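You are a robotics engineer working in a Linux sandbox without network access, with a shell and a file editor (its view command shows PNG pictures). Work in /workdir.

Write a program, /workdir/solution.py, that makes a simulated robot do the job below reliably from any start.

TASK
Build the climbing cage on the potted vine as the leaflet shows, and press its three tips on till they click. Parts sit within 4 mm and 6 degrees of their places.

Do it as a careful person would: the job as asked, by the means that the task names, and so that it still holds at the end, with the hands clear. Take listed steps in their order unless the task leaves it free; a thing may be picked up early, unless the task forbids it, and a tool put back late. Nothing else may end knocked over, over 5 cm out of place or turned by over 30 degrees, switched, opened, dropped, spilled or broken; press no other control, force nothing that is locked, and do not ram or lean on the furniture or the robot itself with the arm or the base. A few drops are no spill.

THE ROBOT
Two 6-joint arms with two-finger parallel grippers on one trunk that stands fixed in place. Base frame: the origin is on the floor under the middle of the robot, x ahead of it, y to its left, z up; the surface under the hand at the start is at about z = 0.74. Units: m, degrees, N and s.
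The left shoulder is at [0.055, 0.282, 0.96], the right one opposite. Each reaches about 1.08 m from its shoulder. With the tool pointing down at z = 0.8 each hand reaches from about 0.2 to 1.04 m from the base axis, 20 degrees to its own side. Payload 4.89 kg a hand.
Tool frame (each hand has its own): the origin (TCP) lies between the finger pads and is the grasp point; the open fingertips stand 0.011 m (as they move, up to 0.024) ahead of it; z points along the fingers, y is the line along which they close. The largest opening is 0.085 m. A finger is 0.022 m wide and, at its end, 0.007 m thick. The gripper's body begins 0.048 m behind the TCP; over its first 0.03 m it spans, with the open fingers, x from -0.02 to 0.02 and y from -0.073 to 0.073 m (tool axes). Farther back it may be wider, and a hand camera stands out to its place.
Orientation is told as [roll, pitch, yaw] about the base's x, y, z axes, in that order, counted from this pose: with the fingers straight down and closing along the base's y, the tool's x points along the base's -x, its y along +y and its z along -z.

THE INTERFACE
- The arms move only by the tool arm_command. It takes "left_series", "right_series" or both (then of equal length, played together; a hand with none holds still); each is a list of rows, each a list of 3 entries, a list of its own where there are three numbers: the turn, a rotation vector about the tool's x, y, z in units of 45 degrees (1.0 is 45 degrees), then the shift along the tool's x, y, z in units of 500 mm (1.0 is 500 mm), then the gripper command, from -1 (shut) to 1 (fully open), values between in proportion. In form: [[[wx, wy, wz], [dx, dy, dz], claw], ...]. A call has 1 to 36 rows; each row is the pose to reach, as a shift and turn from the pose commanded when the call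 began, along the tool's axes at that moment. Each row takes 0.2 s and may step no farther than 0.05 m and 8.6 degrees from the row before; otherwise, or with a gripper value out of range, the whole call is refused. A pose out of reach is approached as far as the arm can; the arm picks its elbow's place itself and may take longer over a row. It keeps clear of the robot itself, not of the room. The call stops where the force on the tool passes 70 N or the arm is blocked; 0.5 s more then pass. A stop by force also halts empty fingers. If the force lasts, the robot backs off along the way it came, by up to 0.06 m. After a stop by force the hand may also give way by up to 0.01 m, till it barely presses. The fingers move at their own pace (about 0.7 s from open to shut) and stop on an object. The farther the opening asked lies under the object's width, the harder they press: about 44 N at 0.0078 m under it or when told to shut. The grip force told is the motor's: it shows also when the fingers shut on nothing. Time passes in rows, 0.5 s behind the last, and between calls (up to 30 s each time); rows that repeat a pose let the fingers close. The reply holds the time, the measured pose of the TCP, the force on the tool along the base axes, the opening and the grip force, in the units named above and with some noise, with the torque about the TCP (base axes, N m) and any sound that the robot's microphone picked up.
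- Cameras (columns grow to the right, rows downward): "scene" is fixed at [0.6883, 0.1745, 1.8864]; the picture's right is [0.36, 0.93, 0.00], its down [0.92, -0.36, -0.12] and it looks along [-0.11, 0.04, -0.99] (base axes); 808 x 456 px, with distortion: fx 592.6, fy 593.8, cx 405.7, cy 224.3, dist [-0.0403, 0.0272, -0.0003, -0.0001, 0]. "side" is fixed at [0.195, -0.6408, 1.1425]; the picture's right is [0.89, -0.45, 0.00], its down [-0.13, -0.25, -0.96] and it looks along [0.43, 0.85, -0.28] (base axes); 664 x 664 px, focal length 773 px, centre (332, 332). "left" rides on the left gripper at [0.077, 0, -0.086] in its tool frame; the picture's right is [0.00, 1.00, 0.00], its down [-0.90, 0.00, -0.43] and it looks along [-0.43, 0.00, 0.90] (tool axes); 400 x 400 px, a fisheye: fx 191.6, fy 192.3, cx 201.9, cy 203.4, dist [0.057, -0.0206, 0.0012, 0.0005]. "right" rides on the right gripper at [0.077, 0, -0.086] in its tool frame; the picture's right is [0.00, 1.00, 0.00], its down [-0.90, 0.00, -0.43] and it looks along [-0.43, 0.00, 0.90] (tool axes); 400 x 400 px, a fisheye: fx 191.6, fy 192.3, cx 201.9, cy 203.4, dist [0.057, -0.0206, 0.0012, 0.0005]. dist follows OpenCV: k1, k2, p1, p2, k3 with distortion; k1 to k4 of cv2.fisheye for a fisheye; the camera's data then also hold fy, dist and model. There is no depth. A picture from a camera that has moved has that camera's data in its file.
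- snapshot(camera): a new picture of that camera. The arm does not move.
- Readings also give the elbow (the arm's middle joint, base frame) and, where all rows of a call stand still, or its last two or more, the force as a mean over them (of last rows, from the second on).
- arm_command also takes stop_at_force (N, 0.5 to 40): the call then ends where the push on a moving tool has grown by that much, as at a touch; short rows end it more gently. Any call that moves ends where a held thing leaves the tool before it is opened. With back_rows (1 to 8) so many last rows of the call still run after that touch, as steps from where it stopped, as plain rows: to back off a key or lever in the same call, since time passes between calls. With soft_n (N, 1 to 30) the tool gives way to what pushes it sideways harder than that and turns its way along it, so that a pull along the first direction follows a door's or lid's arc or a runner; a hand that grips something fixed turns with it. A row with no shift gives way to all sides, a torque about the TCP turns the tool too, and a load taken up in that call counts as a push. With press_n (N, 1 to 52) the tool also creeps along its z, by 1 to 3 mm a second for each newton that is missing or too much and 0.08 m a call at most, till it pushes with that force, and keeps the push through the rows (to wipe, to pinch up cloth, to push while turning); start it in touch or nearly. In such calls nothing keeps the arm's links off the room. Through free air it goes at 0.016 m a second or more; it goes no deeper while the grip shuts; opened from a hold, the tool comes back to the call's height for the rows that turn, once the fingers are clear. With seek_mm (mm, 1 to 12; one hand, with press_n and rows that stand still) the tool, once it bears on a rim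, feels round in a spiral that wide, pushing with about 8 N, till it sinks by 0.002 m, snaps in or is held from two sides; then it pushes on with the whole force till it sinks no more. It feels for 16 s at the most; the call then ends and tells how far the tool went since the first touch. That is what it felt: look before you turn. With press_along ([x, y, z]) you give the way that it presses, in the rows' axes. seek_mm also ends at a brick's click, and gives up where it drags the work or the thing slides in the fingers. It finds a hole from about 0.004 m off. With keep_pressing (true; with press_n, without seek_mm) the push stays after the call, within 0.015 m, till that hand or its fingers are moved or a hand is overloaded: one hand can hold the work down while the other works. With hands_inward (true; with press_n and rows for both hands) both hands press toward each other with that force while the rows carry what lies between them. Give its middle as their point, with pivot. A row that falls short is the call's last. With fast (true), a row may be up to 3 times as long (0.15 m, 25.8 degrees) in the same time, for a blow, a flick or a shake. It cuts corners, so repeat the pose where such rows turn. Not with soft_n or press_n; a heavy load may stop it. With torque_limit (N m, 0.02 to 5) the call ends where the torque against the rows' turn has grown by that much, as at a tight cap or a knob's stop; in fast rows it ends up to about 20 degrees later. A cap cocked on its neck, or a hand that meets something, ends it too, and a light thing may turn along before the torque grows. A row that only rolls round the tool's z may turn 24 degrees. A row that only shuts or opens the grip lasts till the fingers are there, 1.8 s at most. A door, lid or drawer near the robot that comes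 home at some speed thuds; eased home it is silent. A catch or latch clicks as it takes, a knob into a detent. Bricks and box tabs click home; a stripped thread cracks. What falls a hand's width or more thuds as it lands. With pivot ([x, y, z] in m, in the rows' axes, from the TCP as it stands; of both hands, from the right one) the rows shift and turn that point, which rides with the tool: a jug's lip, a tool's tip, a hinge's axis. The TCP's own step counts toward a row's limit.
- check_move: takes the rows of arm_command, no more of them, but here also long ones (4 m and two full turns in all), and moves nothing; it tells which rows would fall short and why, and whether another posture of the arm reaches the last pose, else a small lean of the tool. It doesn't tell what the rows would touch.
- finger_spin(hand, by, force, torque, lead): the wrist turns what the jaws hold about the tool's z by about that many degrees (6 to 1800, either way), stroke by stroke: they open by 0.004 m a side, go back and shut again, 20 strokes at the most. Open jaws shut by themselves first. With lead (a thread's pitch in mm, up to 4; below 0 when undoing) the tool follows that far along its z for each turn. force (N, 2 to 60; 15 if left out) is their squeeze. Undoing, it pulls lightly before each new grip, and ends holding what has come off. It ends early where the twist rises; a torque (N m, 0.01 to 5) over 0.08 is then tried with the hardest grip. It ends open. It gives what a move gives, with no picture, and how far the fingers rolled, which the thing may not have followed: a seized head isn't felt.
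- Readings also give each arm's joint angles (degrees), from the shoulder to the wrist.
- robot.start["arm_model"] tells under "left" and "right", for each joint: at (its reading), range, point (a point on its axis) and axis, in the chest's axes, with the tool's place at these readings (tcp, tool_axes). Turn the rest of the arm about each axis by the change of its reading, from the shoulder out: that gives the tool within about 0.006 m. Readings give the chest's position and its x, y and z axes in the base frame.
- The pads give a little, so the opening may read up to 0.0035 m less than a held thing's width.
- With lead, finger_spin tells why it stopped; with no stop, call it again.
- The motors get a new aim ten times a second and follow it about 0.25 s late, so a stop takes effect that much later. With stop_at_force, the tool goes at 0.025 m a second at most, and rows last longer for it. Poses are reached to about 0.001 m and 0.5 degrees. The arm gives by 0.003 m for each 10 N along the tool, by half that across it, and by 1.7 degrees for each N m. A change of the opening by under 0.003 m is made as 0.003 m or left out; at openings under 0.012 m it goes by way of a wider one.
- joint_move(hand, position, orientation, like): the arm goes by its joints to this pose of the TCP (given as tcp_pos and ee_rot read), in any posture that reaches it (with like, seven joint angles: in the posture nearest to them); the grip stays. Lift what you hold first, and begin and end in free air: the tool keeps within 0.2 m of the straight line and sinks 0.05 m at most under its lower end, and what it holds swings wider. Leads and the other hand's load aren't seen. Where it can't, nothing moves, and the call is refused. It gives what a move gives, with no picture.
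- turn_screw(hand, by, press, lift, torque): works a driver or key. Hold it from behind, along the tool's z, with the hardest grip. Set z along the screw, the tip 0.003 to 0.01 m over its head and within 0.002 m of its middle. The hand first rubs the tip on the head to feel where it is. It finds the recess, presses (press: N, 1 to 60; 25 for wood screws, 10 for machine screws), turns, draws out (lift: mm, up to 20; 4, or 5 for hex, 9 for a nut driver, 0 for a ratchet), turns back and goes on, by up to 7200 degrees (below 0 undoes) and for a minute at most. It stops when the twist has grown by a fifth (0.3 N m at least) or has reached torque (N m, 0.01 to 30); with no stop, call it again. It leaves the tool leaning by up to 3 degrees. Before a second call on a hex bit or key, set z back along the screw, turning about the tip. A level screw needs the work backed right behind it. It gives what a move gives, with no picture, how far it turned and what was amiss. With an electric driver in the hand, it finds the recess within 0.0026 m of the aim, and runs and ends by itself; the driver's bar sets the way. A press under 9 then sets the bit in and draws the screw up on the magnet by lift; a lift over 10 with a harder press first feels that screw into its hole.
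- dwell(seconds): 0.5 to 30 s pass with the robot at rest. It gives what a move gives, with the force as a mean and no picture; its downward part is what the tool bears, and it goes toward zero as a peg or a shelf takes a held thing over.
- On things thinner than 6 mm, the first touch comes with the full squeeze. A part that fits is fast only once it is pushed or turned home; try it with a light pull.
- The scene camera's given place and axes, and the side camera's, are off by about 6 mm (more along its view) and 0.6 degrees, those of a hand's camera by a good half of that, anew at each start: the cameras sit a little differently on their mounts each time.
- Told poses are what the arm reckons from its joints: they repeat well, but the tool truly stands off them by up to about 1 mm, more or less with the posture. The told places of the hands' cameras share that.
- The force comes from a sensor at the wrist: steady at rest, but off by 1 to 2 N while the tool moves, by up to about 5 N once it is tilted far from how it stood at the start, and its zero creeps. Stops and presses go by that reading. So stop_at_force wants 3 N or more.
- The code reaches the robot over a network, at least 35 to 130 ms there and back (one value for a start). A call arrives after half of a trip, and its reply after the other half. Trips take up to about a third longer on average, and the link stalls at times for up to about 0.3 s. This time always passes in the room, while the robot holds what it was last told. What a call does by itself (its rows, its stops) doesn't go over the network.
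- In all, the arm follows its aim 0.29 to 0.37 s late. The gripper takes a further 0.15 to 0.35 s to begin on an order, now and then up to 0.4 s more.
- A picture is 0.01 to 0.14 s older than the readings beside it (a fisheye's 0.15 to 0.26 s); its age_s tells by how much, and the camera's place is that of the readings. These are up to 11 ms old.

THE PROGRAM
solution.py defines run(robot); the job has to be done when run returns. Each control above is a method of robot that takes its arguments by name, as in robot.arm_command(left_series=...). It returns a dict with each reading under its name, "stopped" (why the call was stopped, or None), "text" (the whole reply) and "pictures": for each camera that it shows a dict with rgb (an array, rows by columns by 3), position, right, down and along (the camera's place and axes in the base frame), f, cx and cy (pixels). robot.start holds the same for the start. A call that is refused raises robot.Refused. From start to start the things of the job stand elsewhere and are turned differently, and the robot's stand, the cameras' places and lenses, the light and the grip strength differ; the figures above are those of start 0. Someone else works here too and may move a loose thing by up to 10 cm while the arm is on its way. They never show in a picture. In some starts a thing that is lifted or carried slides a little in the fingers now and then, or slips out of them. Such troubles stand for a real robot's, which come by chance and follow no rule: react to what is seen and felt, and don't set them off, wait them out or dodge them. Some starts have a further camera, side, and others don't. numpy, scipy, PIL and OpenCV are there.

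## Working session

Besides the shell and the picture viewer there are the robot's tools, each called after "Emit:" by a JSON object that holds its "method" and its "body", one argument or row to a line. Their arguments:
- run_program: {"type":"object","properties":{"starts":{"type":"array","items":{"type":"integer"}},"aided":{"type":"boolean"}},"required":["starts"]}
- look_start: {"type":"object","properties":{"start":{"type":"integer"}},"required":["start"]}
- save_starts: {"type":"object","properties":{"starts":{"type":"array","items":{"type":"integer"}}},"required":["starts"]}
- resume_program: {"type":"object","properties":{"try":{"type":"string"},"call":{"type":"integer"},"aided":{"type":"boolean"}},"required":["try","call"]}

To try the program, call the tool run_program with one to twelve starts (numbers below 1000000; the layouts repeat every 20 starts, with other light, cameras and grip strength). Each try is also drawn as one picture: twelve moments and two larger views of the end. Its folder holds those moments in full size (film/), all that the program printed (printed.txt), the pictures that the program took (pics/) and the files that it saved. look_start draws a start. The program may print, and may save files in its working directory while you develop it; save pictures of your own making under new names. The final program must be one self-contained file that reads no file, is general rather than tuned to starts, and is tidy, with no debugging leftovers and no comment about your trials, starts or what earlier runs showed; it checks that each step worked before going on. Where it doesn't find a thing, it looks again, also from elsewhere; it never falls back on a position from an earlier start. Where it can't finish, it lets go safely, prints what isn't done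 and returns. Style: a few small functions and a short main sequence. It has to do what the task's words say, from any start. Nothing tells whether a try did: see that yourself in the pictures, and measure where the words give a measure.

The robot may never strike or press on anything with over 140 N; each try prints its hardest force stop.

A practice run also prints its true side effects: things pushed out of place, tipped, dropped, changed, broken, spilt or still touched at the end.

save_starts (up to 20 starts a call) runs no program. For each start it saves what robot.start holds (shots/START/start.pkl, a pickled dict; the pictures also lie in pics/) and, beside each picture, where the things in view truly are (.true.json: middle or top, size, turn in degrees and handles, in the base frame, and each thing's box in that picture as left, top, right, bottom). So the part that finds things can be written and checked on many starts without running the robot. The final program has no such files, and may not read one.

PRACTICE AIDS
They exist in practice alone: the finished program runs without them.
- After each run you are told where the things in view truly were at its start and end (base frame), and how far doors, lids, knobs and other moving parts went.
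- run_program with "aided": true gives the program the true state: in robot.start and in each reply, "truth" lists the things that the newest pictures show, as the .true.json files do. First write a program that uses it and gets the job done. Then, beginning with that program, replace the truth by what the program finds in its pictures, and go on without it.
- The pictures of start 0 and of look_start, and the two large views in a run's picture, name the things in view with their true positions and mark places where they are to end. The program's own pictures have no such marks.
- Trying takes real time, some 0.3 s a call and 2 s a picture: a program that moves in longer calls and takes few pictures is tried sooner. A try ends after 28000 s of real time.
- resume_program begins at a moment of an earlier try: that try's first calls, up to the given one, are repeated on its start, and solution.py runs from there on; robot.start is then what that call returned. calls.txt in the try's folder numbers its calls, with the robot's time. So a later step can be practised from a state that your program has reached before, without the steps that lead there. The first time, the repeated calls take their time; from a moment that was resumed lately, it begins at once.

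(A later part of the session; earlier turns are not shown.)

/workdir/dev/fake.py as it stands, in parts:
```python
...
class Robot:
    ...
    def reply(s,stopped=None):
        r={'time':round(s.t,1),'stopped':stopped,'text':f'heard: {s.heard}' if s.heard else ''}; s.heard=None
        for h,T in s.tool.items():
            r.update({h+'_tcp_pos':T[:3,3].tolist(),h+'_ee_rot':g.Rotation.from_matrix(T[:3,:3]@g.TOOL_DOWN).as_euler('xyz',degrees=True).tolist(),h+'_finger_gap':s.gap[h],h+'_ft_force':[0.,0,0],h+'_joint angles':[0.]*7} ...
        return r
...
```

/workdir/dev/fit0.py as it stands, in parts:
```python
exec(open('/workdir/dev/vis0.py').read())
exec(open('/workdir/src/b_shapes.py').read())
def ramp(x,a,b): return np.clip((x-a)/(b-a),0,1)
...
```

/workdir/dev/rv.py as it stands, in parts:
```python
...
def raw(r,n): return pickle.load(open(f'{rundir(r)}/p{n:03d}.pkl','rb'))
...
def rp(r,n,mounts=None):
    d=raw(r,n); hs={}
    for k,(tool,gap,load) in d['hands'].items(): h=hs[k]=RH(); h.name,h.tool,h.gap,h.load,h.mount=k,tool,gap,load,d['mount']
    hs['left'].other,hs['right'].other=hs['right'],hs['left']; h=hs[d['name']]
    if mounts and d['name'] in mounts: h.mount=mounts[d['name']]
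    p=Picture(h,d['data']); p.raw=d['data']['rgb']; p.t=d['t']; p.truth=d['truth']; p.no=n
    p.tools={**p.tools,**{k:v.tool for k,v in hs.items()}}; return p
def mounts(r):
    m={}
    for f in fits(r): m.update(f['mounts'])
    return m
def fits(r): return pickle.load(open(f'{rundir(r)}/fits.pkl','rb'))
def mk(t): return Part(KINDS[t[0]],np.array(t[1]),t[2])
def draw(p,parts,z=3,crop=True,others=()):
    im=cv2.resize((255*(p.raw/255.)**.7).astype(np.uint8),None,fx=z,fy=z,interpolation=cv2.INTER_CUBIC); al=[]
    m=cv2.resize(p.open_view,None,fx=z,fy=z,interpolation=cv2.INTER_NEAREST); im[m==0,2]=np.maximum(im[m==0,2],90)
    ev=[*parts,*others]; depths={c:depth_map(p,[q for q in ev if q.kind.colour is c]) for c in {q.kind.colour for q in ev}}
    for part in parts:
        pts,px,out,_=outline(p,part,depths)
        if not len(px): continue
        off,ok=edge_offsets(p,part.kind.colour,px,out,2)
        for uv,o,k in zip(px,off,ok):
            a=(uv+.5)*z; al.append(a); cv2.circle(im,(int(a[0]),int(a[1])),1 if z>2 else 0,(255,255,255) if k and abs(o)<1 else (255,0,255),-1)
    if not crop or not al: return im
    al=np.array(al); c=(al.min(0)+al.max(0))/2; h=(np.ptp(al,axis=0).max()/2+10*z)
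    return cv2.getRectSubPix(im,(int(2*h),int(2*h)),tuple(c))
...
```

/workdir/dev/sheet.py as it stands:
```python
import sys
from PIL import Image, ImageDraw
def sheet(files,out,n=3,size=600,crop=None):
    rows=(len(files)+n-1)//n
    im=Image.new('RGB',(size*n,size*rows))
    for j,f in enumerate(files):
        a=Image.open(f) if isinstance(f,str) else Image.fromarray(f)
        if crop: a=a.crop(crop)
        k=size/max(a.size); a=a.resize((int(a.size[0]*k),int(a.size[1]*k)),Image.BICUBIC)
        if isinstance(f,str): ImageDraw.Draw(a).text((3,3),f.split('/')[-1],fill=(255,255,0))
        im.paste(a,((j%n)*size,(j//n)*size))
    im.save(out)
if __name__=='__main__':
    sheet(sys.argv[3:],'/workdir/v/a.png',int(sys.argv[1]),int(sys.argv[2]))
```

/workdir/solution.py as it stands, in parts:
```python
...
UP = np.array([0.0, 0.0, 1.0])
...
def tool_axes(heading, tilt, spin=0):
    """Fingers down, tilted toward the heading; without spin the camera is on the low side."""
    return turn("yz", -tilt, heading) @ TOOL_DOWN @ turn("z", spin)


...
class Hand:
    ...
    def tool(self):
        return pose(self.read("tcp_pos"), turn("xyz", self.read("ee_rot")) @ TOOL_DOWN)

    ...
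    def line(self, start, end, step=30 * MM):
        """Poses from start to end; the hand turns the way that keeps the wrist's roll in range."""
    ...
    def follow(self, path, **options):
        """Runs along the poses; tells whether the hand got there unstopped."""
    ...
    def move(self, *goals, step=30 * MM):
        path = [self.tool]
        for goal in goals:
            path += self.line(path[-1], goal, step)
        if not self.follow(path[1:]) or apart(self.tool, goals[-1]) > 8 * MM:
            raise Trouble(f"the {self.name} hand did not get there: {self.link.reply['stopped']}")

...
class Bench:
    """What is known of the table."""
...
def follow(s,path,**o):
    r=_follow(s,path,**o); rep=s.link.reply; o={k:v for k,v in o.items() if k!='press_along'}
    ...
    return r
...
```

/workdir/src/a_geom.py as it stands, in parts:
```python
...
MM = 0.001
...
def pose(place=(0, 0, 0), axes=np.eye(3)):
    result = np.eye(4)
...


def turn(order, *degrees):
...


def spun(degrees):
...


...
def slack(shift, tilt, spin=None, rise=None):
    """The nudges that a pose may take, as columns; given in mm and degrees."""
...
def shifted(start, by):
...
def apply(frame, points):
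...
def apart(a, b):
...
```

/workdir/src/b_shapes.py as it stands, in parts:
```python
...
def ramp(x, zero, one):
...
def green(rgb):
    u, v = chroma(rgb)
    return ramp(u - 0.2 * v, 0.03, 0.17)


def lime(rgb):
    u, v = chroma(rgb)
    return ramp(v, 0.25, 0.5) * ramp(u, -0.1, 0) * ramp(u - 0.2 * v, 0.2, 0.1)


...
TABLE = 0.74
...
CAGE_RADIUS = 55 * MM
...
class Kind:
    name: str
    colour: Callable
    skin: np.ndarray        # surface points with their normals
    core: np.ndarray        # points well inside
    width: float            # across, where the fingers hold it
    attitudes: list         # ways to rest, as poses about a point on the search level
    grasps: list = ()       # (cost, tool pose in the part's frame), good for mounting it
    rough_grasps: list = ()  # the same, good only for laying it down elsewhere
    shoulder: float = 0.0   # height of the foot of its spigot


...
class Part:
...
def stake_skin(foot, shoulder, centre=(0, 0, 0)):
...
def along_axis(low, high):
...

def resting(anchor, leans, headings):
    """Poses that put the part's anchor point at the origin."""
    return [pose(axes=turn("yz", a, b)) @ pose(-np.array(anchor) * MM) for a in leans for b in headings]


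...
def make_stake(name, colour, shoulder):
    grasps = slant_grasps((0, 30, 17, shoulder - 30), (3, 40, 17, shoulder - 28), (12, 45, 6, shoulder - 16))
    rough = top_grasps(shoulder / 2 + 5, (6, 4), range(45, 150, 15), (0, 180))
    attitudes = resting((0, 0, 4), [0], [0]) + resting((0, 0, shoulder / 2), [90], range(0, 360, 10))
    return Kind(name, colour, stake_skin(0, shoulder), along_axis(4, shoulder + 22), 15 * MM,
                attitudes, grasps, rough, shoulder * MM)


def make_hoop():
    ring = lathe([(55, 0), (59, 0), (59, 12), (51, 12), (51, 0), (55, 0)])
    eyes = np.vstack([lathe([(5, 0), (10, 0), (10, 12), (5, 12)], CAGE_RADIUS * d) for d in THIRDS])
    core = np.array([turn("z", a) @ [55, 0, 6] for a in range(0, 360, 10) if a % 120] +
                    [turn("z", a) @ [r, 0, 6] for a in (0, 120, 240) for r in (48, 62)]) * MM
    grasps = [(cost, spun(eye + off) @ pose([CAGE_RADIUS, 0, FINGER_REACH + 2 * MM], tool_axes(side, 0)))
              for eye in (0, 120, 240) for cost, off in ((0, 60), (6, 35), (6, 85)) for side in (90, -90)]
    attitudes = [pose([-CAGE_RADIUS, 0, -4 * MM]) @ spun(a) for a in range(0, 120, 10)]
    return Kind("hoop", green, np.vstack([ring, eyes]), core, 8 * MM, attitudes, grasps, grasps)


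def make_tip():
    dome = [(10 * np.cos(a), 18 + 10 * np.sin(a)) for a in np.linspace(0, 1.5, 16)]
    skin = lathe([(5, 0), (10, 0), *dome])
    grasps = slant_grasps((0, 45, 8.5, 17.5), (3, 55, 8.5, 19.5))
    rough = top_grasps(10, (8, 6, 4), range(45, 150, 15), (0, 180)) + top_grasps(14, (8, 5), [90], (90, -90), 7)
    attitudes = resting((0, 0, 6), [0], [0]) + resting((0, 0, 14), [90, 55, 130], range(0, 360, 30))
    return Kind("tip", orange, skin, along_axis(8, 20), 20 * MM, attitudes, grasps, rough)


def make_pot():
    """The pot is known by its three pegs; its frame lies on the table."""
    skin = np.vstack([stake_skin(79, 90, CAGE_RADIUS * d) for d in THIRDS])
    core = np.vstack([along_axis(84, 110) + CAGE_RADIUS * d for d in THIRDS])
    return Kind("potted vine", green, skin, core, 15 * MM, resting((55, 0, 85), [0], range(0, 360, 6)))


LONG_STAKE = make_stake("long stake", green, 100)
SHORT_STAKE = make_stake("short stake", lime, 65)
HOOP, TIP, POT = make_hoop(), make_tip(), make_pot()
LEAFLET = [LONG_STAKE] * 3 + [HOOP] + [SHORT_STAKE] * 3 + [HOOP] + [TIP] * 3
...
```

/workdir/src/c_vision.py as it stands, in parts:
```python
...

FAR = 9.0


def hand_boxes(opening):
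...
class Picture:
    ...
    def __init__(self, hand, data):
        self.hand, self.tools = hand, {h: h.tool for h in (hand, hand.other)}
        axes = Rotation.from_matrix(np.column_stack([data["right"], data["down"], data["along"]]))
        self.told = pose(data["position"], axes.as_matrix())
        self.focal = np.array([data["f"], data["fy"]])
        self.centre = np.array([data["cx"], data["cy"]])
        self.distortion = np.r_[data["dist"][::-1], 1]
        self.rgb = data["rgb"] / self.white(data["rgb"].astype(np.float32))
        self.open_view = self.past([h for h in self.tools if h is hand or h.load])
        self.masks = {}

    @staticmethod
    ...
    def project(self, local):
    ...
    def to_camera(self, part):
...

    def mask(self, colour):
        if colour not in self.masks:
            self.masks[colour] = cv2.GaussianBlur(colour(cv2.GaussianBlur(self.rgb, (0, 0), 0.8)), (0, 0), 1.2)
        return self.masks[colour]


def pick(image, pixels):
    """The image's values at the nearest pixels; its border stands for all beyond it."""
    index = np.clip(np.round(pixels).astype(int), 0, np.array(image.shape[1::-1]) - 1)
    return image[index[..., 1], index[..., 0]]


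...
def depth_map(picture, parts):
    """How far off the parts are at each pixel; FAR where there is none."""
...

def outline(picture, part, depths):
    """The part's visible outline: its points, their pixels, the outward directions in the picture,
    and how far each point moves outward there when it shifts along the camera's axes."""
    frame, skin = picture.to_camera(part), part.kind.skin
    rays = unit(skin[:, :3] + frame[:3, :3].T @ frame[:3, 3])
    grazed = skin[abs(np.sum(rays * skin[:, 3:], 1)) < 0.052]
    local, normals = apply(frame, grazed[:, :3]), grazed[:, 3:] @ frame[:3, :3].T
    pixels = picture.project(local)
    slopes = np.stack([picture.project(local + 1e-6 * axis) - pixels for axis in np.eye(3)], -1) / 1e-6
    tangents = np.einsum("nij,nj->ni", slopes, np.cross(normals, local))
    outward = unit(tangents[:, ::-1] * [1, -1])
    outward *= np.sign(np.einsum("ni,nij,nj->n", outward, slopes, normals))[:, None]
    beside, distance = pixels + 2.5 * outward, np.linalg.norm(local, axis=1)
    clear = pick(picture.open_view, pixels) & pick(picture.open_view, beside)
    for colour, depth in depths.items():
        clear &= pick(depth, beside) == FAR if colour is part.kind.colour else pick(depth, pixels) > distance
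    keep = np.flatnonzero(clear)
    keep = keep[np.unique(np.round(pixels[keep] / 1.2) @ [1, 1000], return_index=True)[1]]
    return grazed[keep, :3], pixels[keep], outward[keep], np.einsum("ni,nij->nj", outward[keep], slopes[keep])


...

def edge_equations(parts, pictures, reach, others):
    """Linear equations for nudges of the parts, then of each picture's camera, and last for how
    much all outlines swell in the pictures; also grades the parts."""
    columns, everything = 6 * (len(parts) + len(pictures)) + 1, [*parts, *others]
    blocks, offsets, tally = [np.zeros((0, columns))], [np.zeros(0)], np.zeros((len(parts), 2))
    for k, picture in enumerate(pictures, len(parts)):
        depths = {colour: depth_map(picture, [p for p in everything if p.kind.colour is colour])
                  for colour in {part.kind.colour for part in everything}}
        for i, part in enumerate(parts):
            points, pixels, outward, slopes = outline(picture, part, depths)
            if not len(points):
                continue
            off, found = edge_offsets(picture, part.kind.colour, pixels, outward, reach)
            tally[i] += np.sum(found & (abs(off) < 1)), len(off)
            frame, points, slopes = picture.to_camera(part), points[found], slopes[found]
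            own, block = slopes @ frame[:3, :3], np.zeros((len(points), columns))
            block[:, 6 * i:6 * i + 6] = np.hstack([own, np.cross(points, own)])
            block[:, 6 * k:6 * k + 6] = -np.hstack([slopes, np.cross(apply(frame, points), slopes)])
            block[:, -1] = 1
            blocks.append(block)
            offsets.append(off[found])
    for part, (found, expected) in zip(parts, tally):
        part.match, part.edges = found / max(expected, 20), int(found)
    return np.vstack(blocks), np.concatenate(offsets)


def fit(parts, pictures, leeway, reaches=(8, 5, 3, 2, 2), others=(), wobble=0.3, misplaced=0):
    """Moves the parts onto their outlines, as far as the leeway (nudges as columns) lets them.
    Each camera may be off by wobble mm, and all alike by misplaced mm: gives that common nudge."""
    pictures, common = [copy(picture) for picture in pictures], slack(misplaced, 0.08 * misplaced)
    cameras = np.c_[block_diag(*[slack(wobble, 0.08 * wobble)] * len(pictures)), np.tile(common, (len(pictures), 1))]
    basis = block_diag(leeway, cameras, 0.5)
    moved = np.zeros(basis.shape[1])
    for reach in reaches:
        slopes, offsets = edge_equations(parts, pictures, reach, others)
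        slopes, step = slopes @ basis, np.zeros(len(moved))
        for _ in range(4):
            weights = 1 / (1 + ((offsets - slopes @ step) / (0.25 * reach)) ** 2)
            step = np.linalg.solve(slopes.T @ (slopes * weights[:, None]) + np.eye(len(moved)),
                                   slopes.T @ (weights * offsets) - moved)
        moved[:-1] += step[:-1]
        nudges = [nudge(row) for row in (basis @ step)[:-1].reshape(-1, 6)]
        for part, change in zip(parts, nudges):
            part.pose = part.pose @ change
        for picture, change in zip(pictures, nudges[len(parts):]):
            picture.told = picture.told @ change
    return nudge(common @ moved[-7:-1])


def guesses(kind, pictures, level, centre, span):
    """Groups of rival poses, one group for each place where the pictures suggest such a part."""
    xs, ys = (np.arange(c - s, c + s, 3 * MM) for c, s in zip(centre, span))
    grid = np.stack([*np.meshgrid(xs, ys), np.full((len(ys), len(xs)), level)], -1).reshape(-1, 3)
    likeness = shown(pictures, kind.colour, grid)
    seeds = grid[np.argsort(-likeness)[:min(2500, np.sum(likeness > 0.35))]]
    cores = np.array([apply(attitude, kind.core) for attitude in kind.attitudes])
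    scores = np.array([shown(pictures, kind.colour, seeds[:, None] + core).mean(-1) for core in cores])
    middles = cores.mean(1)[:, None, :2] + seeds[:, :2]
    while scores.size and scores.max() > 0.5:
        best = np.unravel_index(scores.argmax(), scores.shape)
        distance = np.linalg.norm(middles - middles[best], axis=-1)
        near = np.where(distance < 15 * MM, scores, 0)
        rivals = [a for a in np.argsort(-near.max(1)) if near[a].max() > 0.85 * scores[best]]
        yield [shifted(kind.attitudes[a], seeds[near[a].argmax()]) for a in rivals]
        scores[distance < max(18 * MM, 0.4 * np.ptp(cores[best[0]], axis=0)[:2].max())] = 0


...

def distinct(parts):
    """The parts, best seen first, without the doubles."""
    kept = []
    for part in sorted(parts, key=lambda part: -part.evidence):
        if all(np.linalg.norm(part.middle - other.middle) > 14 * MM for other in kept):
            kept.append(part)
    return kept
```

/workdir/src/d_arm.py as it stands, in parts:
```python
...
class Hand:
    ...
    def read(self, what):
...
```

View /workdir/v/a.png

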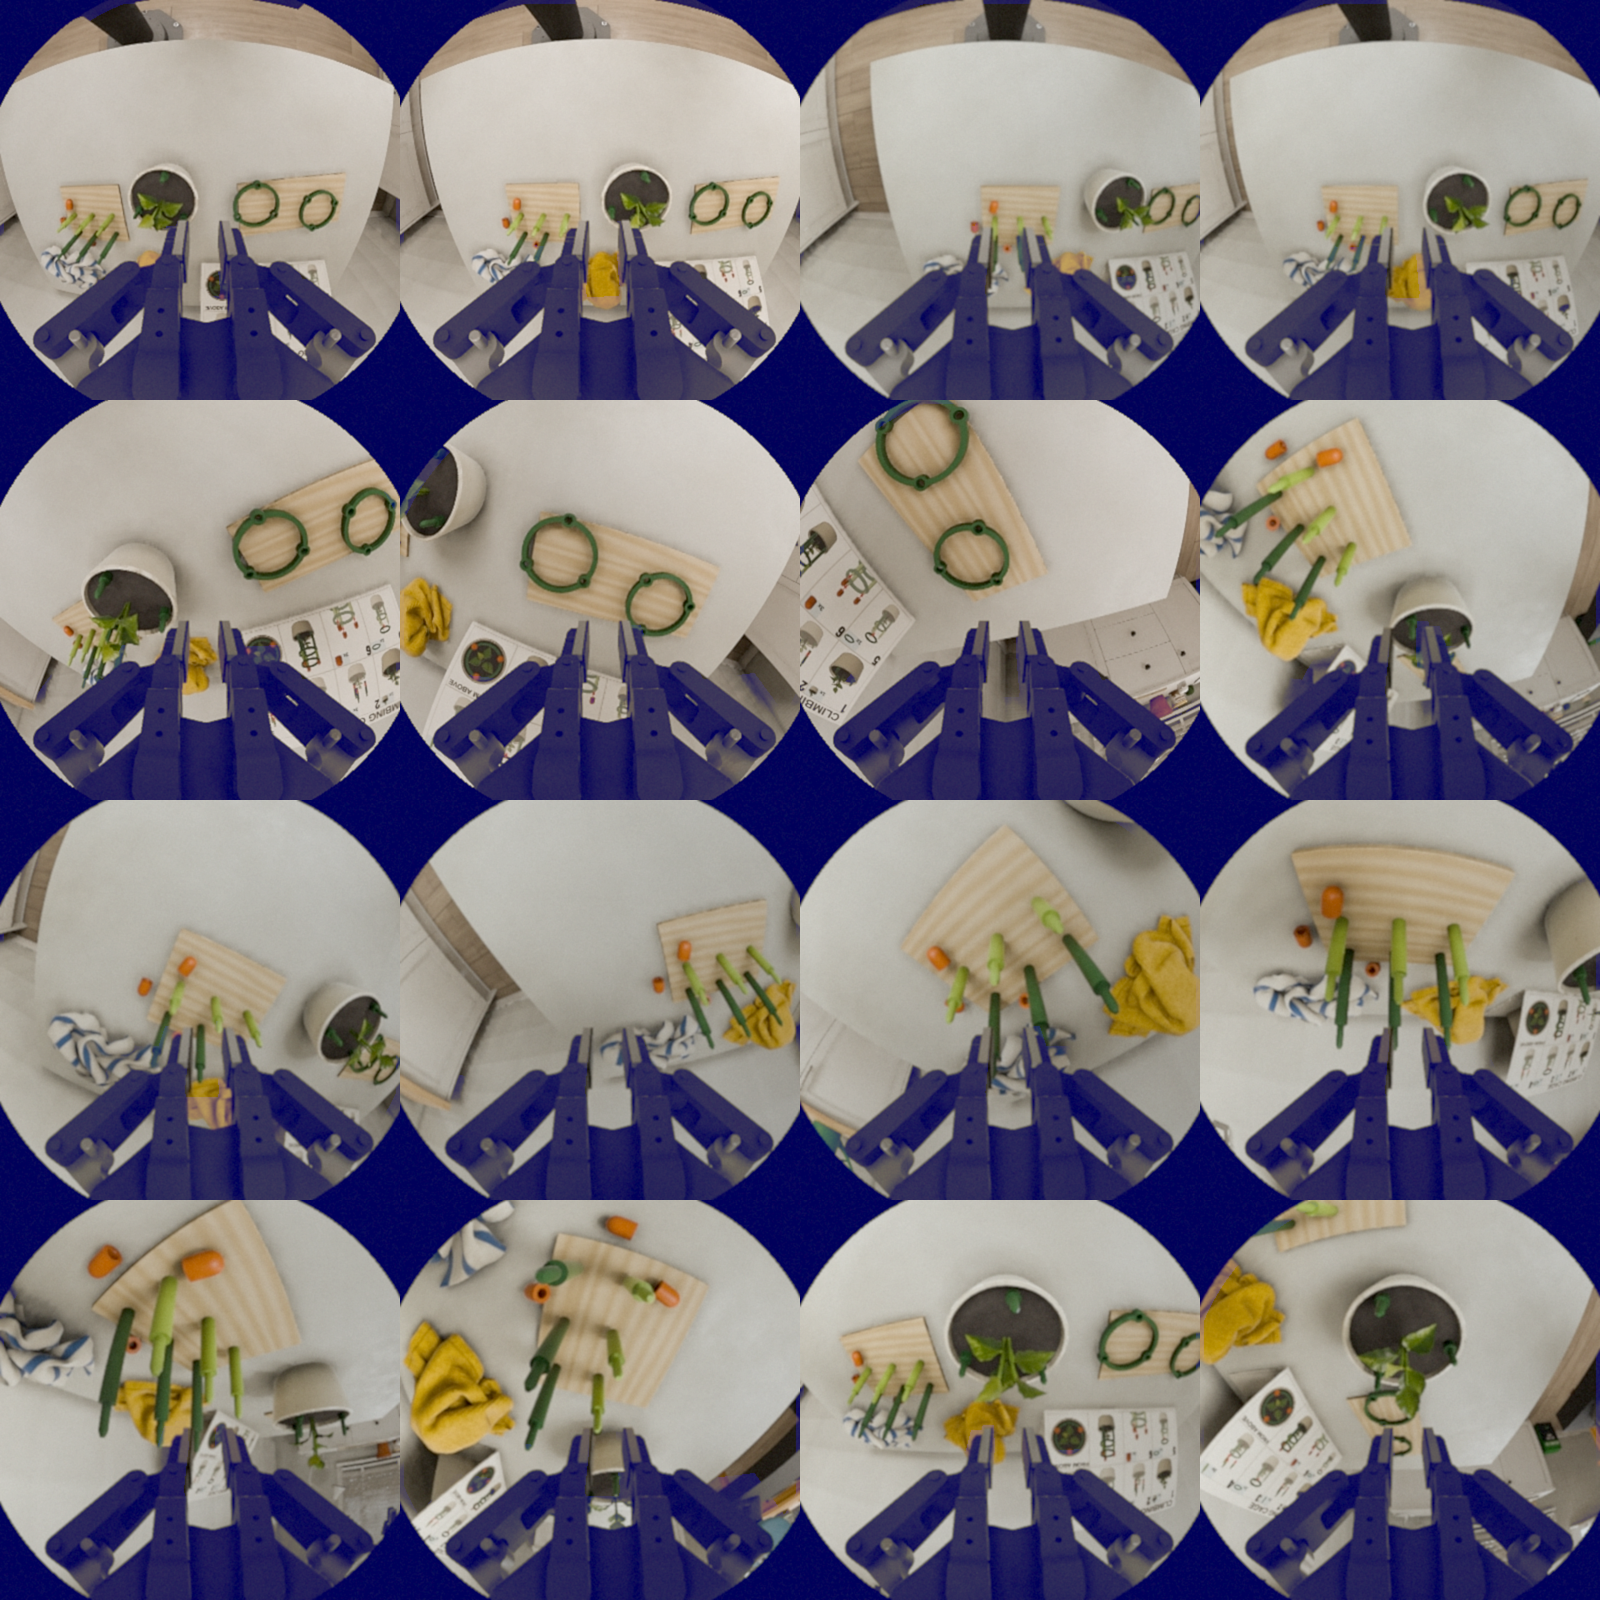

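```bash
cd /workdir && grep -l "left the tool" runs/009*/log.txt; for f in $(grep -l "left the tool" runs/009*/log.txt); do echo == $f; grep -B12 -A2 "left the tool" $f | cut -c1-230 | head -40; done
```

```text
runs/009_start4/log.txt
runs/009_start6/log.txt
== runs/009_start4/log.txt
 fit#16 [33] long stake [648.1 -68.9 748.6] lean 0.8/-164 m1.00/207 moved [ 0.3 -0.1 -0.7] 0.7deg
  t210.9 #114 r n4  at [633.6 -73.7 851.8] err [-0.1 -0.1 -0.1] F[-0.3 -1.   2. ] gap 27.2 j6 -0 
  t213.3 #115 r n8 {'stop_at_force': 6} at [643.1 -70.  834.7] err [-0.1  0.3  0.1] F[-0.2 -1.2  1.1] gap 27.2 j6 0 
  t214.9 #116 r n1  at [643.1 -70.  834.7] err [0. 0. 0.] F[-0.3 -1.1  1.2] gap 15.4 j6 0 
  t217.0 #117 r n7  at [643.1 -70.  859.9] err [0.  0.  0.2] F[-0.1 -0.9  0.6] gap 15.4 j6 0 
  t218.4 #118 r n3  at [643.6 -70.  884.7] err [ 0.5  0.  -0.2] F[-0.4 -0.6  0.9] gap 15.4 j6 0 
== mount #118 right
  t225.6 #120 r n27  at [456.6 228.3 970.8] err [ 0.3 -0.1  0.8] F[-1.   0.1  0.5] gap 15.4 j6 124 
!! TROUBLE mount arm_command was refused: row 1 steps farther than a row can; nothing moved
== recover #121
== lay_down #121 right
  ** heard thud call 123
  t235.7 #123 r n34  at [ 424.3 -300.7  942.3] err [ -0.    0.1 158.9] F[2.  1.5 1.5] gap 0.0 j6 -15 |stopped in row 7 (right hand): the held thing left the tool; the commanded pose is now the measured one
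!! TROUBLE lay_down the right hand did not get there: stopped in row 7 (right hand): the held thing left the tool; the commanded pose is now the measured one
Traceback (most recent call last):
  File "solution.py", line 489, in ask
--
    ~~~~~~~~^^^^^^^^^^^^^
  File "solution.py", line 1139, in g
    try: return f(*a,**k)
                ~^^^^^^^^
  File "solution.py", line 958, in lay_down
    travel(bench, hand, shifted(spot @ grasp, 30 * MM * UP))
    ~~~~~~^^^^^^^^^^^^^^^^^^^^^^^^^^^^^^^^^^^^^^^^^^^^^^^^^^
  File "solution.py", line 712, in travel
    hand.move(*routes[int(np.argmax(rooms))], goal)
    ~~~~~~~~~^^^^^^^^^^^^^^^^^^^^^^^^^^^^^^^^^^^^^^
  File "solution.py", line 569, in move
    raise Trouble(f"the {self.name} hand did not get there: {self.link.reply['stopped']}")
<run_path>.Trouble: the right hand did not get there: stopped in row 7 (right hand): the held thing left the tool; the commanded pose is now the measured one

== runs/009_start6/log.txt
 fit#69 [119, 120] [480.4  76.  739.7] 0.57/63 0.72/73 0.63/24 0.87/73 0.89/554 0.71/140 0.81/137 0.45/90 0.84/602 | tip* [ 5.9 -0.4 29.9] lean 137.4/-180 m0.68/56 moved [ 0.  -0.1 -0.2] 0.3deg
  t824.6 #441 r n1  at [ 494.7  119.5 1071.9] err [0.3 0.3 4.2] F[ 1.9 -0.3 13.9] gap 20.8 j6 25 
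 fit#70 [121, 122] [480.7  76.  739.7] 0.62/64 0.59/60 0.91/20 0.88/72 0.89/547 0.69/143 0.80/138 0.47/88 0.86/619 | tip* [ 5.9 -0.4 30. ] lean 137.7/-180 m0.66/54 moved [-0.   0.   0.1] 0.3deg
  t827.5 #445 r n1  at [ 494.5  118.9 1068.4] err [-0.3 -0.5  0.7] F[ 2.3  0.7 15.4] gap 20.8 j6 24 
 fit#71 [123, 124] [480.5  75.7 739.6] 0.63/67 0.66/67 0.88/21 0.80/72 0.88/549 0.69/134 0.81/144 0.42/89 0.85/602 | tip* [ 3.3 -0.4 27.3] lean 138.0/-180 m0.60/47 moved [-2.6 -0.  -2.7] 0.3deg
  t830.5 #449 r n1  at [ 494.4  119.1 1063.8] err [-0.  -0.2 -0.3] F[ 2.2  0.  15.6] gap 20.8 j6 25 
 fit#72 [125, 126] [480.6  75.6 739.5] 0.62/64 0.69/78 0.96/23 0.73/72 0.89/546 0.69/139 0.86/144 0.48/91 0.84/586 | tip* [ 0.2 -0.3 23.9] lean 138.4/-180 m0.74/60 moved [-3.1  0.1 -3.4] 0.4deg
  t833.5 #453 r n1  at [ 494.9  119.6 1063.7] err [0.3 0.4 4.2] F[ 1.8  0.1 21.5] gap 20.8 j6 25 
!! TROUBLE mount the tip won't line up
== recover #453
== lay_down #453 right
  ** heard thud call 454
  t835.8 #454 r n25  at [ 461.6  -34.6 1043.1] err [ 57.6 265.3 245.9] F[ 0.8 -0.3 -0.6] gap 0.0 j6 19 |stopped in row 7 (right hand): the held thing left the tool; the commanded pose is now the measured one
!! TROUBLE lay_down the right hand did not get there: stopped in row 7 (right hand): the held thing left the tool; the commanded pose is now the measured one
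Traceback (most recent call last):
  File "solution.py", line 1074, in run
--
    ~~~~~~~~^^^^^^^^^^^^^
  File "solution.py", line 1139, in g
    try: return f(*a,**k)
                ~^^^^^^^^
  File "solution.py", line 958, in lay_down
    travel(bench, hand, shifted(spot @ grasp, 30 * MM * UP))
    ~~~~~~^^^^^^^^^^^^^^^^^^^^^^^^^^^^^^^^^^^^^^^^^^^^^^^^^^
  File "solution.py", line 712, in travel
    hand.move(*routes[int(np.argmax(rooms))], goal)
    ~~~~~~~~~^^^^^^^^^^^^^^^^^^^^^^^^^^^^^^^^^^^^^^
  File "solution.py", line 569, in move
    raise Trouble(f"the {self.name} hand did not get there: {self.link.reply['stopped']}")
<run_path>.Trouble: the right hand did not get there: stopped in row 7 (right hand): the held thing left the tool; the commanded pose is now the measured one
```

```bash
cd /workdir && sed -n 118,126p runs/009_start4/calls.txt | cut -c1-400; grep -h "|" runs/00[5-9]*/log.txt | grep -o "|stopped.*" | sed 's/[0-9.]\+/N/g' | sort | uniq -c | sort -rn | head; grep -A8 "== press_home" runs/009_start12/log.txt | cut -c1-220 | head -40
```

```text
118 218.4 s arm_command
119 223.8 s arm_command
120 225.6 s arm_command
121 228.1 s arm_command
122 233.8 s arm_command
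123 235.7 s arm_command
     33 |stopped in row N (right hand): the force on the tool changed by as much as was asked; the commanded pose now lies on the row's line, as far
      6 |stopped in row N (left hand): the force on the tool changed by as much as was asked; the commanded pose now lies on the row's line, as far 
      2 |stopped in row N (right hand): the held thing left the tool; the commanded pose is now the measured one
== press_home #357 right
  ** heard snap call 358
  t639.1 #358 r n10 {'press_n': 18} at [ 535.7  255.6 1039.5] err [-0.7  0.  -9. ] F[-2.4  0.1 16.8] gap 20.4 j6 1 
== let_go #358 right
  t640.8 #359 r n1  at [ 535.8  255.5 1039.6] err [ 0.1 -0.1  0.1] F[-3.7 -1.7 -1.7] gap 30.3 j6 1 
  t642.9 #360 r n7  at [ 504.6  224.3 1050. ] err [  1.1   0.9 -10.3] F[-2.9 -2.  -1.5] gap 30.3 j6 1 
!! TROUBLE let_go the right hand did not get there: None
== recover #360
  t648.1 #361 r n22  at [ 399.8 -330.1 1079.6] err [-0.2 -0.1 -0.4] F[ 0.2 -0.4 -0.6] gap 20.4 j6 -8 
```

```bash
cd /workdir && cp -r src /tmp/src_v9 && python3 - <<'E'
import re
def sub(f,a,b,n=1):
    s=open(f).read(); assert s.count(a)>=1,(f,a); open(f,'w').write(s.replace(a,b) if n==0 else s.replace(a,b,n))
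f='src/b_shapes.py'
sub(f,"    return ramp(u - 0.2 * v, 0.03, 0.17)","    return ramp(u - 0.2 * np.maximum(v - 0.55, 0), 0.12, 0.22) * ramp(v, 0.03, 0.15)")
sub(f,"ramp(u - 0.2 * v, 0.2, 0.1)","ramp(u, 0.24, 0.15)")
sub(f,"    attitudes: list         # ways to rest, as poses about a point on the search level","    attitudes: list         # ways to lie, as poses about a point inside it")
sub(f,'''def resting(anchor, leans, headings):
    """Poses that put the part's anchor point at the origin."""
    return [pose(axes=turn("yz", a, b)) @ pose(-np.array(anchor) * MM) for a in leans for b in headings]
''','''def attitudes(anchor, leans, step, spins=(0,)):
    """Poses with the part's anchor point at the origin, leaning every way, about step degrees apart."""
    return [pose(axes=turn("yz", tilt, heading)) @ spun(spin) @ pose(-np.array(anchor) * MM) for tilt in leans
            for heading in np.linspace(0, 360, max(1, round(360 * np.sin(np.radians(tilt)) / step)), endpoint=False)
            for spin in spins]
''')
sub(f,'''    attitudes = resting((0, 0, 4), [0], [0]) + resting((0, 0, shoulder / 2), [90], range(0, 360, 10))
    return Kind(name, colour, stake_skin(0, shoulder), along_axis(4, shoulder + 22), 15 * MM,
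                attitudes, grasps, rough, shoulder * MM)''','''    return Kind(name, colour, stake_skin(0, shoulder), along_axis(4, shoulder + 22), 15 * MM,
                attitudes((0, 0, shoulder / 2 + 10), range(0, 166, 10), 10), grasps, rough, shoulder * MM)''')
sub(f,'''    attitudes = [pose([-CAGE_RADIUS, 0, -4 * MM]) @ spun(a) for a in range(0, 120, 10)]
    return Kind("hoop", green, np.vstack([ring, eyes]), core, 8 * MM, attitudes, grasps, grasps)''','''    return Kind("hoop", green, np.vstack([ring, eyes]), core, 8 * MM,
                attitudes((48, 0, 6), range(0, 61, 12), 18, range(0, 360, 8)), grasps, grasps)''')
sub(f,'''    attitudes = resting((0, 0, 6), [0], [0]) + resting((0, 0, 14), [90, 55, 130], range(0, 360, 30))
    return Kind("tip", orange, skin, along_axis(8, 20), 20 * MM, attitudes, grasps, rough)''','''    return Kind("tip", orange, skin, along_axis(8, 20), 20 * MM,
                attitudes((0, 0, 14), (90, 0, 50, 130), 36), grasps, rough)''')
sub(f,"resting((55, 0, 85), [0], range(0, 360, 6)))","attitudes((55, 0, 90), [0], 1, range(0, 360, 5)))")

f='src/c_vision.py'
sub(f,"FAR = 9.0\n","FAR = 9.0\nCELL = 4 * MM\n")
sub(f,"        self.masks = {}\n","        self.masks, self.depths = {}, {}\n")
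sub(f,'''    def mask(self, colour):''','''    def among(self, parts):
        """The same picture, knowing also how far off these parts are at each pixel, colour by colour."""
        picture = copy(self)
        picture.depths = dict(self.depths)
        for colour in {part.kind.colour for part in parts}:
            local = np.vstack([apply(self.to_camera(p), p.kind.skin[:, :3]) for p in parts if p.kind.colour is colour])
            depth = np.full(self.rgb.shape[:2], FAR, np.float32)
            np.minimum.at(depth, nearest(depth, self.project(local)), np.linalg.norm(local, axis=1).astype(np.float32))
            depth = cv2.morphologyEx(depth, cv2.MORPH_OPEN, np.ones((5, 5), np.uint8))
            picture.depths[colour] = np.minimum(depth, self.depths.get(colour, FAR))
        return picture

    def mask(self, colour):''')
s=open(f).read()
a=s.index("def pick("); b=s.index("def outline(")
s=s[:a]+'''def nearest(image, pixels):
    """The rows and columns of the nearest pixels; the image's border stands for all beyond it."""
    index = np.clip(np.round(pixels).astype(int), 0, np.array(image.shape[1::-1]) - 1)
    return index[..., 1], index[..., 0]


def pick(image, pixels):
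    return image[nearest(image, pixels)]


def shown(pictures, colour, points):
    """How well the pictures agree, from 0 to 1, that something not yet known has the colour at these places."""
    total = count = 0
    for picture in pictures:
        unknown = picture.open_view
        for depth in picture.depths.values():
            unknown = unknown & (cv2.erode(depth, np.ones((3, 3), np.uint8)) == FAR)
        index = nearest(unknown, picture.project(apply(np.linalg.inv(picture.frame), points)))
        total, count = total + unknown[index] * picture.mask(colour)[index], count + unknown[index]
    return total / np.maximum(count, min(0.7 * len(pictures), 3))


# ---------------------------------------------------------------- fitting outlines

'''+s[b:]
s=s.replace("def outline(picture, part, depths):","def outline(picture, part):").replace("for colour, depth in depths.items():","for colour, depth in picture.depths.items():")
s=s.replace("def edge_equations(parts, pictures, reach, others):","def edge_equations(parts, pictures, reach):")
s=s.replace("    columns, everything = 6 * (len(parts) + len(pictures)) + 1, [*parts, *others]\n","    columns = 6 * (len(parts) + len(pictures)) + 1\n")
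s=s.replace('''        depths = {colour: depth_map(picture, [p for p in everything if p.kind.colour is colour])
                  for colour in {part.kind.colour for part in everything}}
''','''        picture = picture.among(parts)
''').replace("outline(picture, part, depths)","outline(picture, part)")
s=s.replace("reaches=(8, 5, 3, 2, 2), others=(), wobble","reaches=(8, 5, 3, 2, 2), wobble").replace("edge_equations(parts, pictures, reach, others)","edge_equations(parts, pictures, reach)")
a=s.index("def guesses("); b=s.index("def distinct(")
s=s[:a]+'''def guesses(kind, pictures, centre, span):
    """Groups of rival poses, one group for each place within span of the centre that suggests such a part."""
    cores = np.round([apply(attitude, kind.core) / CELL for attitude in kind.attitudes]).astype(int)
    margin, half = abs(cores).max((0, 1)), np.ceil(np.array(span) / CELL).astype(int)
    cells = centre + CELL * (np.moveaxis(np.indices(2 * (half + margin) + 1), 0, -1) - half - margin)
    volume, above = np.zeros(cells.shape[:3], np.float32), cells[0, 0, :, 2] > TABLE - CELL
    volume[:, :, above] = shown(pictures, kind.colour, cells[:, :, above])
    inner = volume[tuple(slice(m, m + 2 * h + 1) for m, h in zip(margin, half))]
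    seeds = np.argwhere(inner > max(0.4, np.sort(inner, None)[-4000:][0])) + margin
    strides = np.array(volume.strides) // volume.itemsize
    scores = np.array([volume.take((seeds @ strides)[:, None] + core @ strides).mean(1) for core in cores])
    while scores.size and scores.max() > 0.5:
        attitude, seed = np.unravel_index(scores.argmax(), scores.shape)
        distance = np.linalg.norm(seeds[:, None] - seeds[seed] - cores[attitude], axis=-1).min(1) * CELL
        near = scores * (np.linalg.norm(seeds - seeds[seed], axis=1) * CELL < 25 * MM)
        rivals = []
        for a in np.argsort(-near.max(1))[:np.sum(near.max(1) > 0.8 * near.max())]:
            if all(np.trace(kind.attitudes[a][:3, :3].T @ rival[:3, :3]) < 2.7 for rival in rivals):
                rivals.append(shifted(kind.attitudes[a], cells[tuple(seeds[near[a].argmax()])]))
        yield rivals
        scores[:, distance < kind.width / 2 + 7 * MM] = 0


def find(kind, pictures, known, centre, span, count, tries=3):
    """Up to count parts of the kind, other than the known ones, within span of the centre."""
    pictures, found = [picture.among(known) for picture in pictures], []
    for _, rivals in zip(range(count + 4), guesses(kind, pictures, centre, span)):
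        parts = [Part(kind, rival) for rival in rivals[:tries]]
        for part in parts:
            fit([part], pictures, slack(10, 20), (7, 5, 3, 3, 2, 2))
        found.append(max(parts, key=lambda part: part.evidence))
    return distinct([part for part in found if part.match > 0.4])[:count]


'''+s[b:]
open(f,'w').write(s)
sub('dev/rv.py',"    ev=[*parts,*others]; depths={c:depth_map(p,[q for q in ev if q.kind.colour is c]) for c in {q.kind.colour for q in ev}}\n","    p=p.among([*parts,*others])\n")
sub('dev/rv.py',"outline(p,part,depths)","outline(p,part)")
E
cat > dev/t_find.py <<'E'
exec(open('/workdir/dev/rv.py').read().split("if __name__")[0])
TN={'long stake':'long stake','short stake':'short stake','hoop':'cage hoop','tip':'stake tip'}
def err(p,truth):
    c=p.pose[:3,3]+p.pose[:3,2]*{'long stake':.064,'short stake':.0465,'hoop':.006,'tip':.014}[p.kind.name]
    return min(np.linalg.norm(c-t['centre']) for t in truth if t['name']==TN[p.kind.name])*1e3
for s in map(int,sys.argv[1:]):
    r=f'009_{s}'; F=fits(r); M=mounts(r); truth=sum([raw(r,n)['truth'] for n in range(0,19,3)],[])
    pot=mk(F[0]['parts'][0])
    for tag,kinds,ns,m in (('L0',[HOOP],F[1]['pics'],None),('R0',[SHORT_STAKE,LONG_STAKE,TIP],F[4]['pics'],None),('R1',[SHORT_STAKE,LONG_STAKE,TIP],F[7]['pics'],M)):
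        ps=[rp(r,n,m) for n in ns]; known=[pot]; out=[]
        for k in kinds:
            t=time.time(); side=1 if tag[0]=='L' else -1
            f=find(k,ps,known,[0.56,pot.pose[1,3]+side*.27,TABLE+.04],(.3,.3,.036),LEAFLET.count(k),12 if k is TIP and m else 3); known+=f
            out.append(k.name[:2]+' '+' '.join(f'{err(p,truth):.0f}({p.match:.2f})' for p in f)+f' {time.time()-t:.0f}s')
        print(s,tag,' | '.join(out),flush=True)
E
(python3 dev/t_find.py 1 2 3 4 5 6 > /tmp/a.txt 2>&1 & python3 dev/t_find.py 7 8 9 10 11 12 > /tmp/b.txt 2>&1; wait); cat /tmp/a.txt /tmp/b.txt
```

```text
1 L0 ho 10(0.90) 9(0.95) 5s
1 R0 sh 3(0.62) 2(0.57) 5(0.55) 1s | lo 13(0.73) 13(0.69) 17(0.64) 2s | ti 10(0.78) 34(0.86) 17(0.80) 1s
1 R1 sh 2(0.93) 2(0.86) 2(0.85) 13s | lo 1(0.89) 1(0.87) 1(0.83) 11s | ti 1(0.99) 1(0.99) 1(0.98) 33s
2 L0 ho 10(0.97) 12(0.94) 5s
2 R0 sh 5(0.94) 2(0.92) 3(0.79) 2s | lo 2(0.93) 3(0.86) 5(0.88) 2s | ti 5(0.98) 4(0.92) 6(0.86) 1s
2 R1 sh 1(0.92) 1(0.90) 1(0.89) 15s | lo 1(0.90) 0(0.87) 1(0.83) 17s | ti 1(0.99) 1(0.98) 1(0.92) 41s
3 L0 ho 5(0.95) 5(0.95) 6s
3 R0 sh 12(0.79) 26(0.79) 20(0.64) 2s | lo 20(0.90) 10(0.89) 31(0.64) 2s | ti 6(0.85) 5(0.78) 1s
3 R1 sh 1(0.92) 2(0.93) 1(0.91) 11s | lo 1(0.87) 1(0.88) 0(0.84) 10s | ti 1(1.00) 2(0.95) 2(0.90) 26s
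4 L0 ho 6(0.91) 7(0.90) 9s
4 R0 sh 7(0.75) 13(0.75) 14(0.70) 4s | lo 8(0.88) 14(0.87) 13(0.85) 4s | ti 17(0.68) 10(0.82) 15(0.57) 1s
4 R1 sh 1(0.90) 2(0.86) 1(0.87) 7s | lo 2(0.90) 1(0.91) 1(0.87) 15s | ti 1(0.99) 1(0.93) 1(0.91) 33s
5 L0 ho 7(0.89) 9(0.85) 9s
5 R0 sh 5(0.86) 5(0.88) 6(0.83) 3s | lo 6(0.86) 4(0.91) 6(0.85) 3s | ti 6(1.00) 10(0.97) 8(0.96) 1s
5 R1 sh 1(0.91) 1(0.92) 1(0.87) 7s | lo 0(0.86) 1(0.86) 0(0.81) 10s | ti 1(1.00) 2(1.00) 1(0.99) 36s
6 L0 ho 8(0.90) 8(0.90) 9s
6 R0 sh 1(0.86) 1(0.92) 1(0.71) 1s | lo 1(0.97) 2(0.96) 1(0.97) 2s | ti 1(0.99) 2(1.00) 8(1.00) 1s
6 R1 sh 1(0.90) 1(0.82) 1(0.84) 9s | lo 1(0.93) 1(0.91) 1(0.91) 14s | ti 2(1.00) 2(1.00) 1(1.00) 32s
7 L0 ho 4(0.94) 6(0.85) 5s
7 R0 sh 21(0.85) 22(0.82) 21(0.74) 1s | lo 21(0.92) 21(0.92) 23(0.82) 2s | ti 20(0.74) 16(0.81) 13(0.63) 1s
7 R1 sh 1(0.94) 1(0.93) 0(0.86) 14s | lo 1(0.92) 1(0.93) 1(0.91) 11s | ti 1(1.00) 1(0.99) 1(0.87) 32s
8 L0 ho 6(0.95) 4(0.90) 4s
8 R0 sh 6(0.66) 9(0.61) 8(0.55) 2s | lo 21(0.58) 18(0.58) 27(0.49) 2s | ti 11(0.88) 9(0.64) 15(0.68) 1s
8 R1 sh 1(0.93) 1(0.88) 1(0.84) 16s | lo 1(0.90) 1(0.87) 1(0.84) 16s | ti 1(0.99) 2(1.00) 2(1.00) 40s
9 L0 ho 4(0.95) 5(0.91) 6s
9 R0 sh 6(0.63) 1(0.59) 3(0.52) 2s | lo 9(0.72) 9(0.60) 14(0.57) 3s | ti 6(1.00) 8(0.81) 4(0.79) 2s
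9 R1 sh 1(0.91) 1(0.87) 2(0.86) 11s | lo 1(0.86) 1(0.86) 1(0.83) 14s | ti 1(1.00) 2(1.00) 2(1.00) 32s
10 L0 ho 7(0.94) 6(0.90) 5s
10 R0 sh 1(0.97) 3(0.87) 2(0.86) 2s | lo 4(0.98) 4(0.91) 3(0.87) 3s | ti 1(0.99) 8(0.98) 8(0.97) 2s
10 R1 sh 2(0.95) 1(0.94) 2(0.84) 16s | lo 2(0.93) 1(0.87) 2(0.88) 16s | ti 2(1.00) 2(1.00) 2(1.00) 30s
11 L0 ho 4(0.93) 6(0.90) 5s
11 R0 sh 8(0.79) 6(0.74) 10(0.77) 2s | lo 4(0.84) 6(0.81) 4(0.76) 3s | ti 7(0.98) 9(0.83) 9(0.59) 1s
11 R1 sh 1(0.93) 1(0.92) 1(0.89) 9s | lo 1(0.85) 1(0.84) 1(0.83) 20s | ti 1(1.00) 1(0.96) 1(0.86) 25s
12 L0 ho 6(0.91) 3(0.92) 4s
12 R0 sh 3(0.87) 2(0.88) 2(0.76) 2s | lo 1(1.00) 2(1.00) 1(0.97) 4s | ti 2(0.98) 2(0.98) 9(0.76) 2s
12 R1 sh 2(0.87) 1(0.86) 1(0.81) 13s | lo 1(0.93) 2(0.91) 1(0.90) 12s | ti 2(0.99) 2(0.88) 2(0.91) 27s
```

```bash
cd /workdir && python3 - <<'E'
def sub(f,a,b):
    s=open(f).read(); assert s.count(a)==1,(f,a); open(f,'w').write(s.replace(a,b))
sub('src/c_vision.py',"""        found.append(max(parts, key=lambda part: part.evidence))
    return distinct([part for part in found if part.match > 0.4])[:count]
""","""        found = distinct(found + [max(parts, key=lambda part: part.evidence)])
        if sum(part.match > 0.8 for part in found) >= count:
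            break
    return [part for part in found if part.match > 0.4][:count]
""")
E
cat > dev/t_cal.py <<'E'
exec(open('/workdir/dev/rv.py').read().split("if __name__")[0])
for s in map(int,sys.argv[1:]):
    r=f'009_{s}'; F=fits(r); M=mounts(r); pot=mk(F[0]['parts'][0]); out=[]
    for name,k,ns,cs in (('left',HOOP,F[1]['pics'],F[2]['pics']),('right',SHORT_STAKE,F[4]['pics'],F[6]['pics'])):
        side=1 if name=='left' else -1; I={name:np.eye(4)}
        f=find(k,[rp(r,n,I) for n in ns],[pot],[0.56,pot.pose[1,3]+side*.27,TABLE+.04],(.3,.3,.036),LEAFLET.count(k))
        if k is HOOP: f=[min(f,key=lambda p:apart(p,mk(F[2]['parts'][0]).pose) if 0 else np.linalg.norm(p.middle-mk(F[2]['parts'][0]).middle))]
        for mode in (0,1):
            parts=[copy(p) for p in f]; m=np.eye(4); lee=block_diag(*[slack(10,5)]*len(parts)); t=time.time()
            for nn,re_ in ([(cs,(12,8,6,4,3,2,2))] if mode==0 else [(ns,(4,3,2)),(ns+cs,(12,8,6,4,3,2,2))]):
                m=m@fit(parts,[rp(r,n,{name:m}) for n in nn],lee,re_,wobble=.1,misplaced=5)
                if mode and nn is ns: pre=np.linalg.norm((np.linalg.inv(M[name])@m)[:3,3])*1e3
            e=np.linalg.inv(M[name])@m
            out.append(f"{name[0]}{mode} {np.linalg.norm(e[:3,3])*1e3:.1f}mm {np.degrees(Rotation.from_matrix(e[:3,:3]).magnitude()):.2f} m{min(p.match for p in parts):.2f}"+(f' pre{pre:.1f}/{np.linalg.norm(M[name][:3,3])*1e3:.1f}' if mode else ''))
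    print(s,' | '.join(out),flush=True)
E
(python3 dev/t_cal.py 1 2 3 4 5 6 > /tmp/a.txt 2>&1 & python3 dev/t_cal.py 7 8 9 10 11 12 > /tmp/b.txt 2>&1; wait); cat /tmp/a.txt /tmp/b.txt
```

```text
1 l0 0.1mm 0.04 m0.88 | l1 1.3mm 0.37 m0.88 pre1.6/8.6 | r0 0.1mm 0.04 m0.85 | r1 0.5mm 0.15 m0.85 pre1.8/4.3
2 l0 0.1mm 0.05 m0.95 | l1 0.5mm 0.29 m0.96 pre2.0/7.8 | r0 0.1mm 0.05 m0.90 | r1 1.4mm 0.08 m0.88 pre2.9/2.6
3 l0 0.2mm 0.04 m0.87 | l1 1.6mm 0.44 m0.90 pre1.3/1.9 | r0 0.2mm 0.04 m0.90 | r1 1.2mm 0.18 m0.90 pre2.8/5.2
4 l0 0.2mm 0.04 m0.93 | l1 0.4mm 0.13 m0.92 pre2.2/2.4 | r0 0.1mm 0.01 m0.89 | r1 2.1mm 0.23 m0.87 pre1.6/4.1
5 l0 0.3mm 0.07 m0.94 | l1 1.0mm 0.28 m0.93 pre1.5/5.5 | r0 0.2mm 0.07 m0.90 | r1 1.3mm 0.21 m0.87 pre1.2/2.4
6 l0 0.1mm 0.03 m0.92 | l1 1.0mm 0.41 m0.92 pre1.4/5.2 | r0 0.3mm 0.01 m0.84 | r1 0.8mm 0.38 m0.83 pre1.2/1.7
7 l0 0.1mm 0.02 m0.94 | l1 1.3mm 0.44 m0.94 pre2.3/3.1 | r0 0.3mm 0.01 m0.85 | r1 2.0mm 0.06 m0.87 pre3.8/3.5
8 l0 0.2mm 0.07 m0.90 | l1 1.5mm 0.47 m0.92 pre1.3/4.6 | r0 0.2mm 0.02 m0.89 | r1 0.9mm 0.31 m0.85 pre1.9/6.5
9 l0 0.3mm 0.07 m0.87 | l1 0.8mm 0.32 m0.89 pre1.9/4.3 | r0 0.2mm 0.05 m0.88 | r1 1.2mm 0.30 m0.84 pre1.8/5.3
10 l0 0.0mm 0.01 m0.95 | l1 0.5mm 0.16 m0.95 pre1.2/5.4 | r0 0.1mm 0.03 m0.85 | r1 0.5mm 0.12 m0.85 pre1.3/4.2
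11 l0 0.2mm 0.04 m0.90 | l1 0.5mm 0.14 m0.91 pre2.0/3.4 | r0 0.1mm 0.01 m0.90 | r1 1.5mm 0.28 m0.87 pre2.5/2.7
12 l0 0.0mm 0.02 m0.92 | l1 1.4mm 0.50 m0.92 pre1.8/3.6 | r0 0.2mm 0.04 m0.83 | r1 3.5mm 0.40 m0.79 pre4.2/3.3
```

```bash
cd /workdir && cat src/[a-d]_*.py > solution.py && cat >> solution.py <<'E'

def run(robot):
    np.set_printoptions(precision=1,suppress=True)
    b=Bench(robot); l,r=b.hands
    def say(tag,h):
        t=b.link.reply['text']; print(tag,h.tool[:3,3]*1e3,'|',b.link.reply['stopped'],'|',[x for x in t.split('\n') if not re.match(r'(left_|right_|chest|time)',x)])
    l.move(pose([.40,.10,1.10],tool_axes(0,0))); r.move(pose([.40,-.25,1.10],tool_axes(0,0)))
    path=r.line(r.tool,pose([.40,.05,1.10],tool_axes(0,0)))
    steps=[np.linalg.inv(r.tool)@g for g in path]
    rows=[[(Rotation.from_matrix(s[:3,:3]).as_rotvec(degrees=True)/45).tolist(),(s[:3,3]/.5).tolist(),-.5] for s in steps]
    c=robot.check_move(right_series=rows); print({k:v for k,v in c.items() if not re.match(r'(left_|right_|chest|time)',k)})
    r.follow(path); say('toward other',r)
    l.move(l.rest); say('other gone',r)
    r.follow([shifted(r.tool,.01*UP)]); say('up 10',r)
    r.follow(r.line(r.tool,pose([.40,-.30,1.10],tool_axes(0,0))))
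    r.follow(r.line(r.tool,pose([.40,-1.10,1.10],tool_axes(0,0)),.04)); say('far',r)
    r.follow([shifted(r.tool,[0,.04*k,0]) for k in (1,2,3,4,5)]); say('back 200',r)
E
```

```text
(no output)
```

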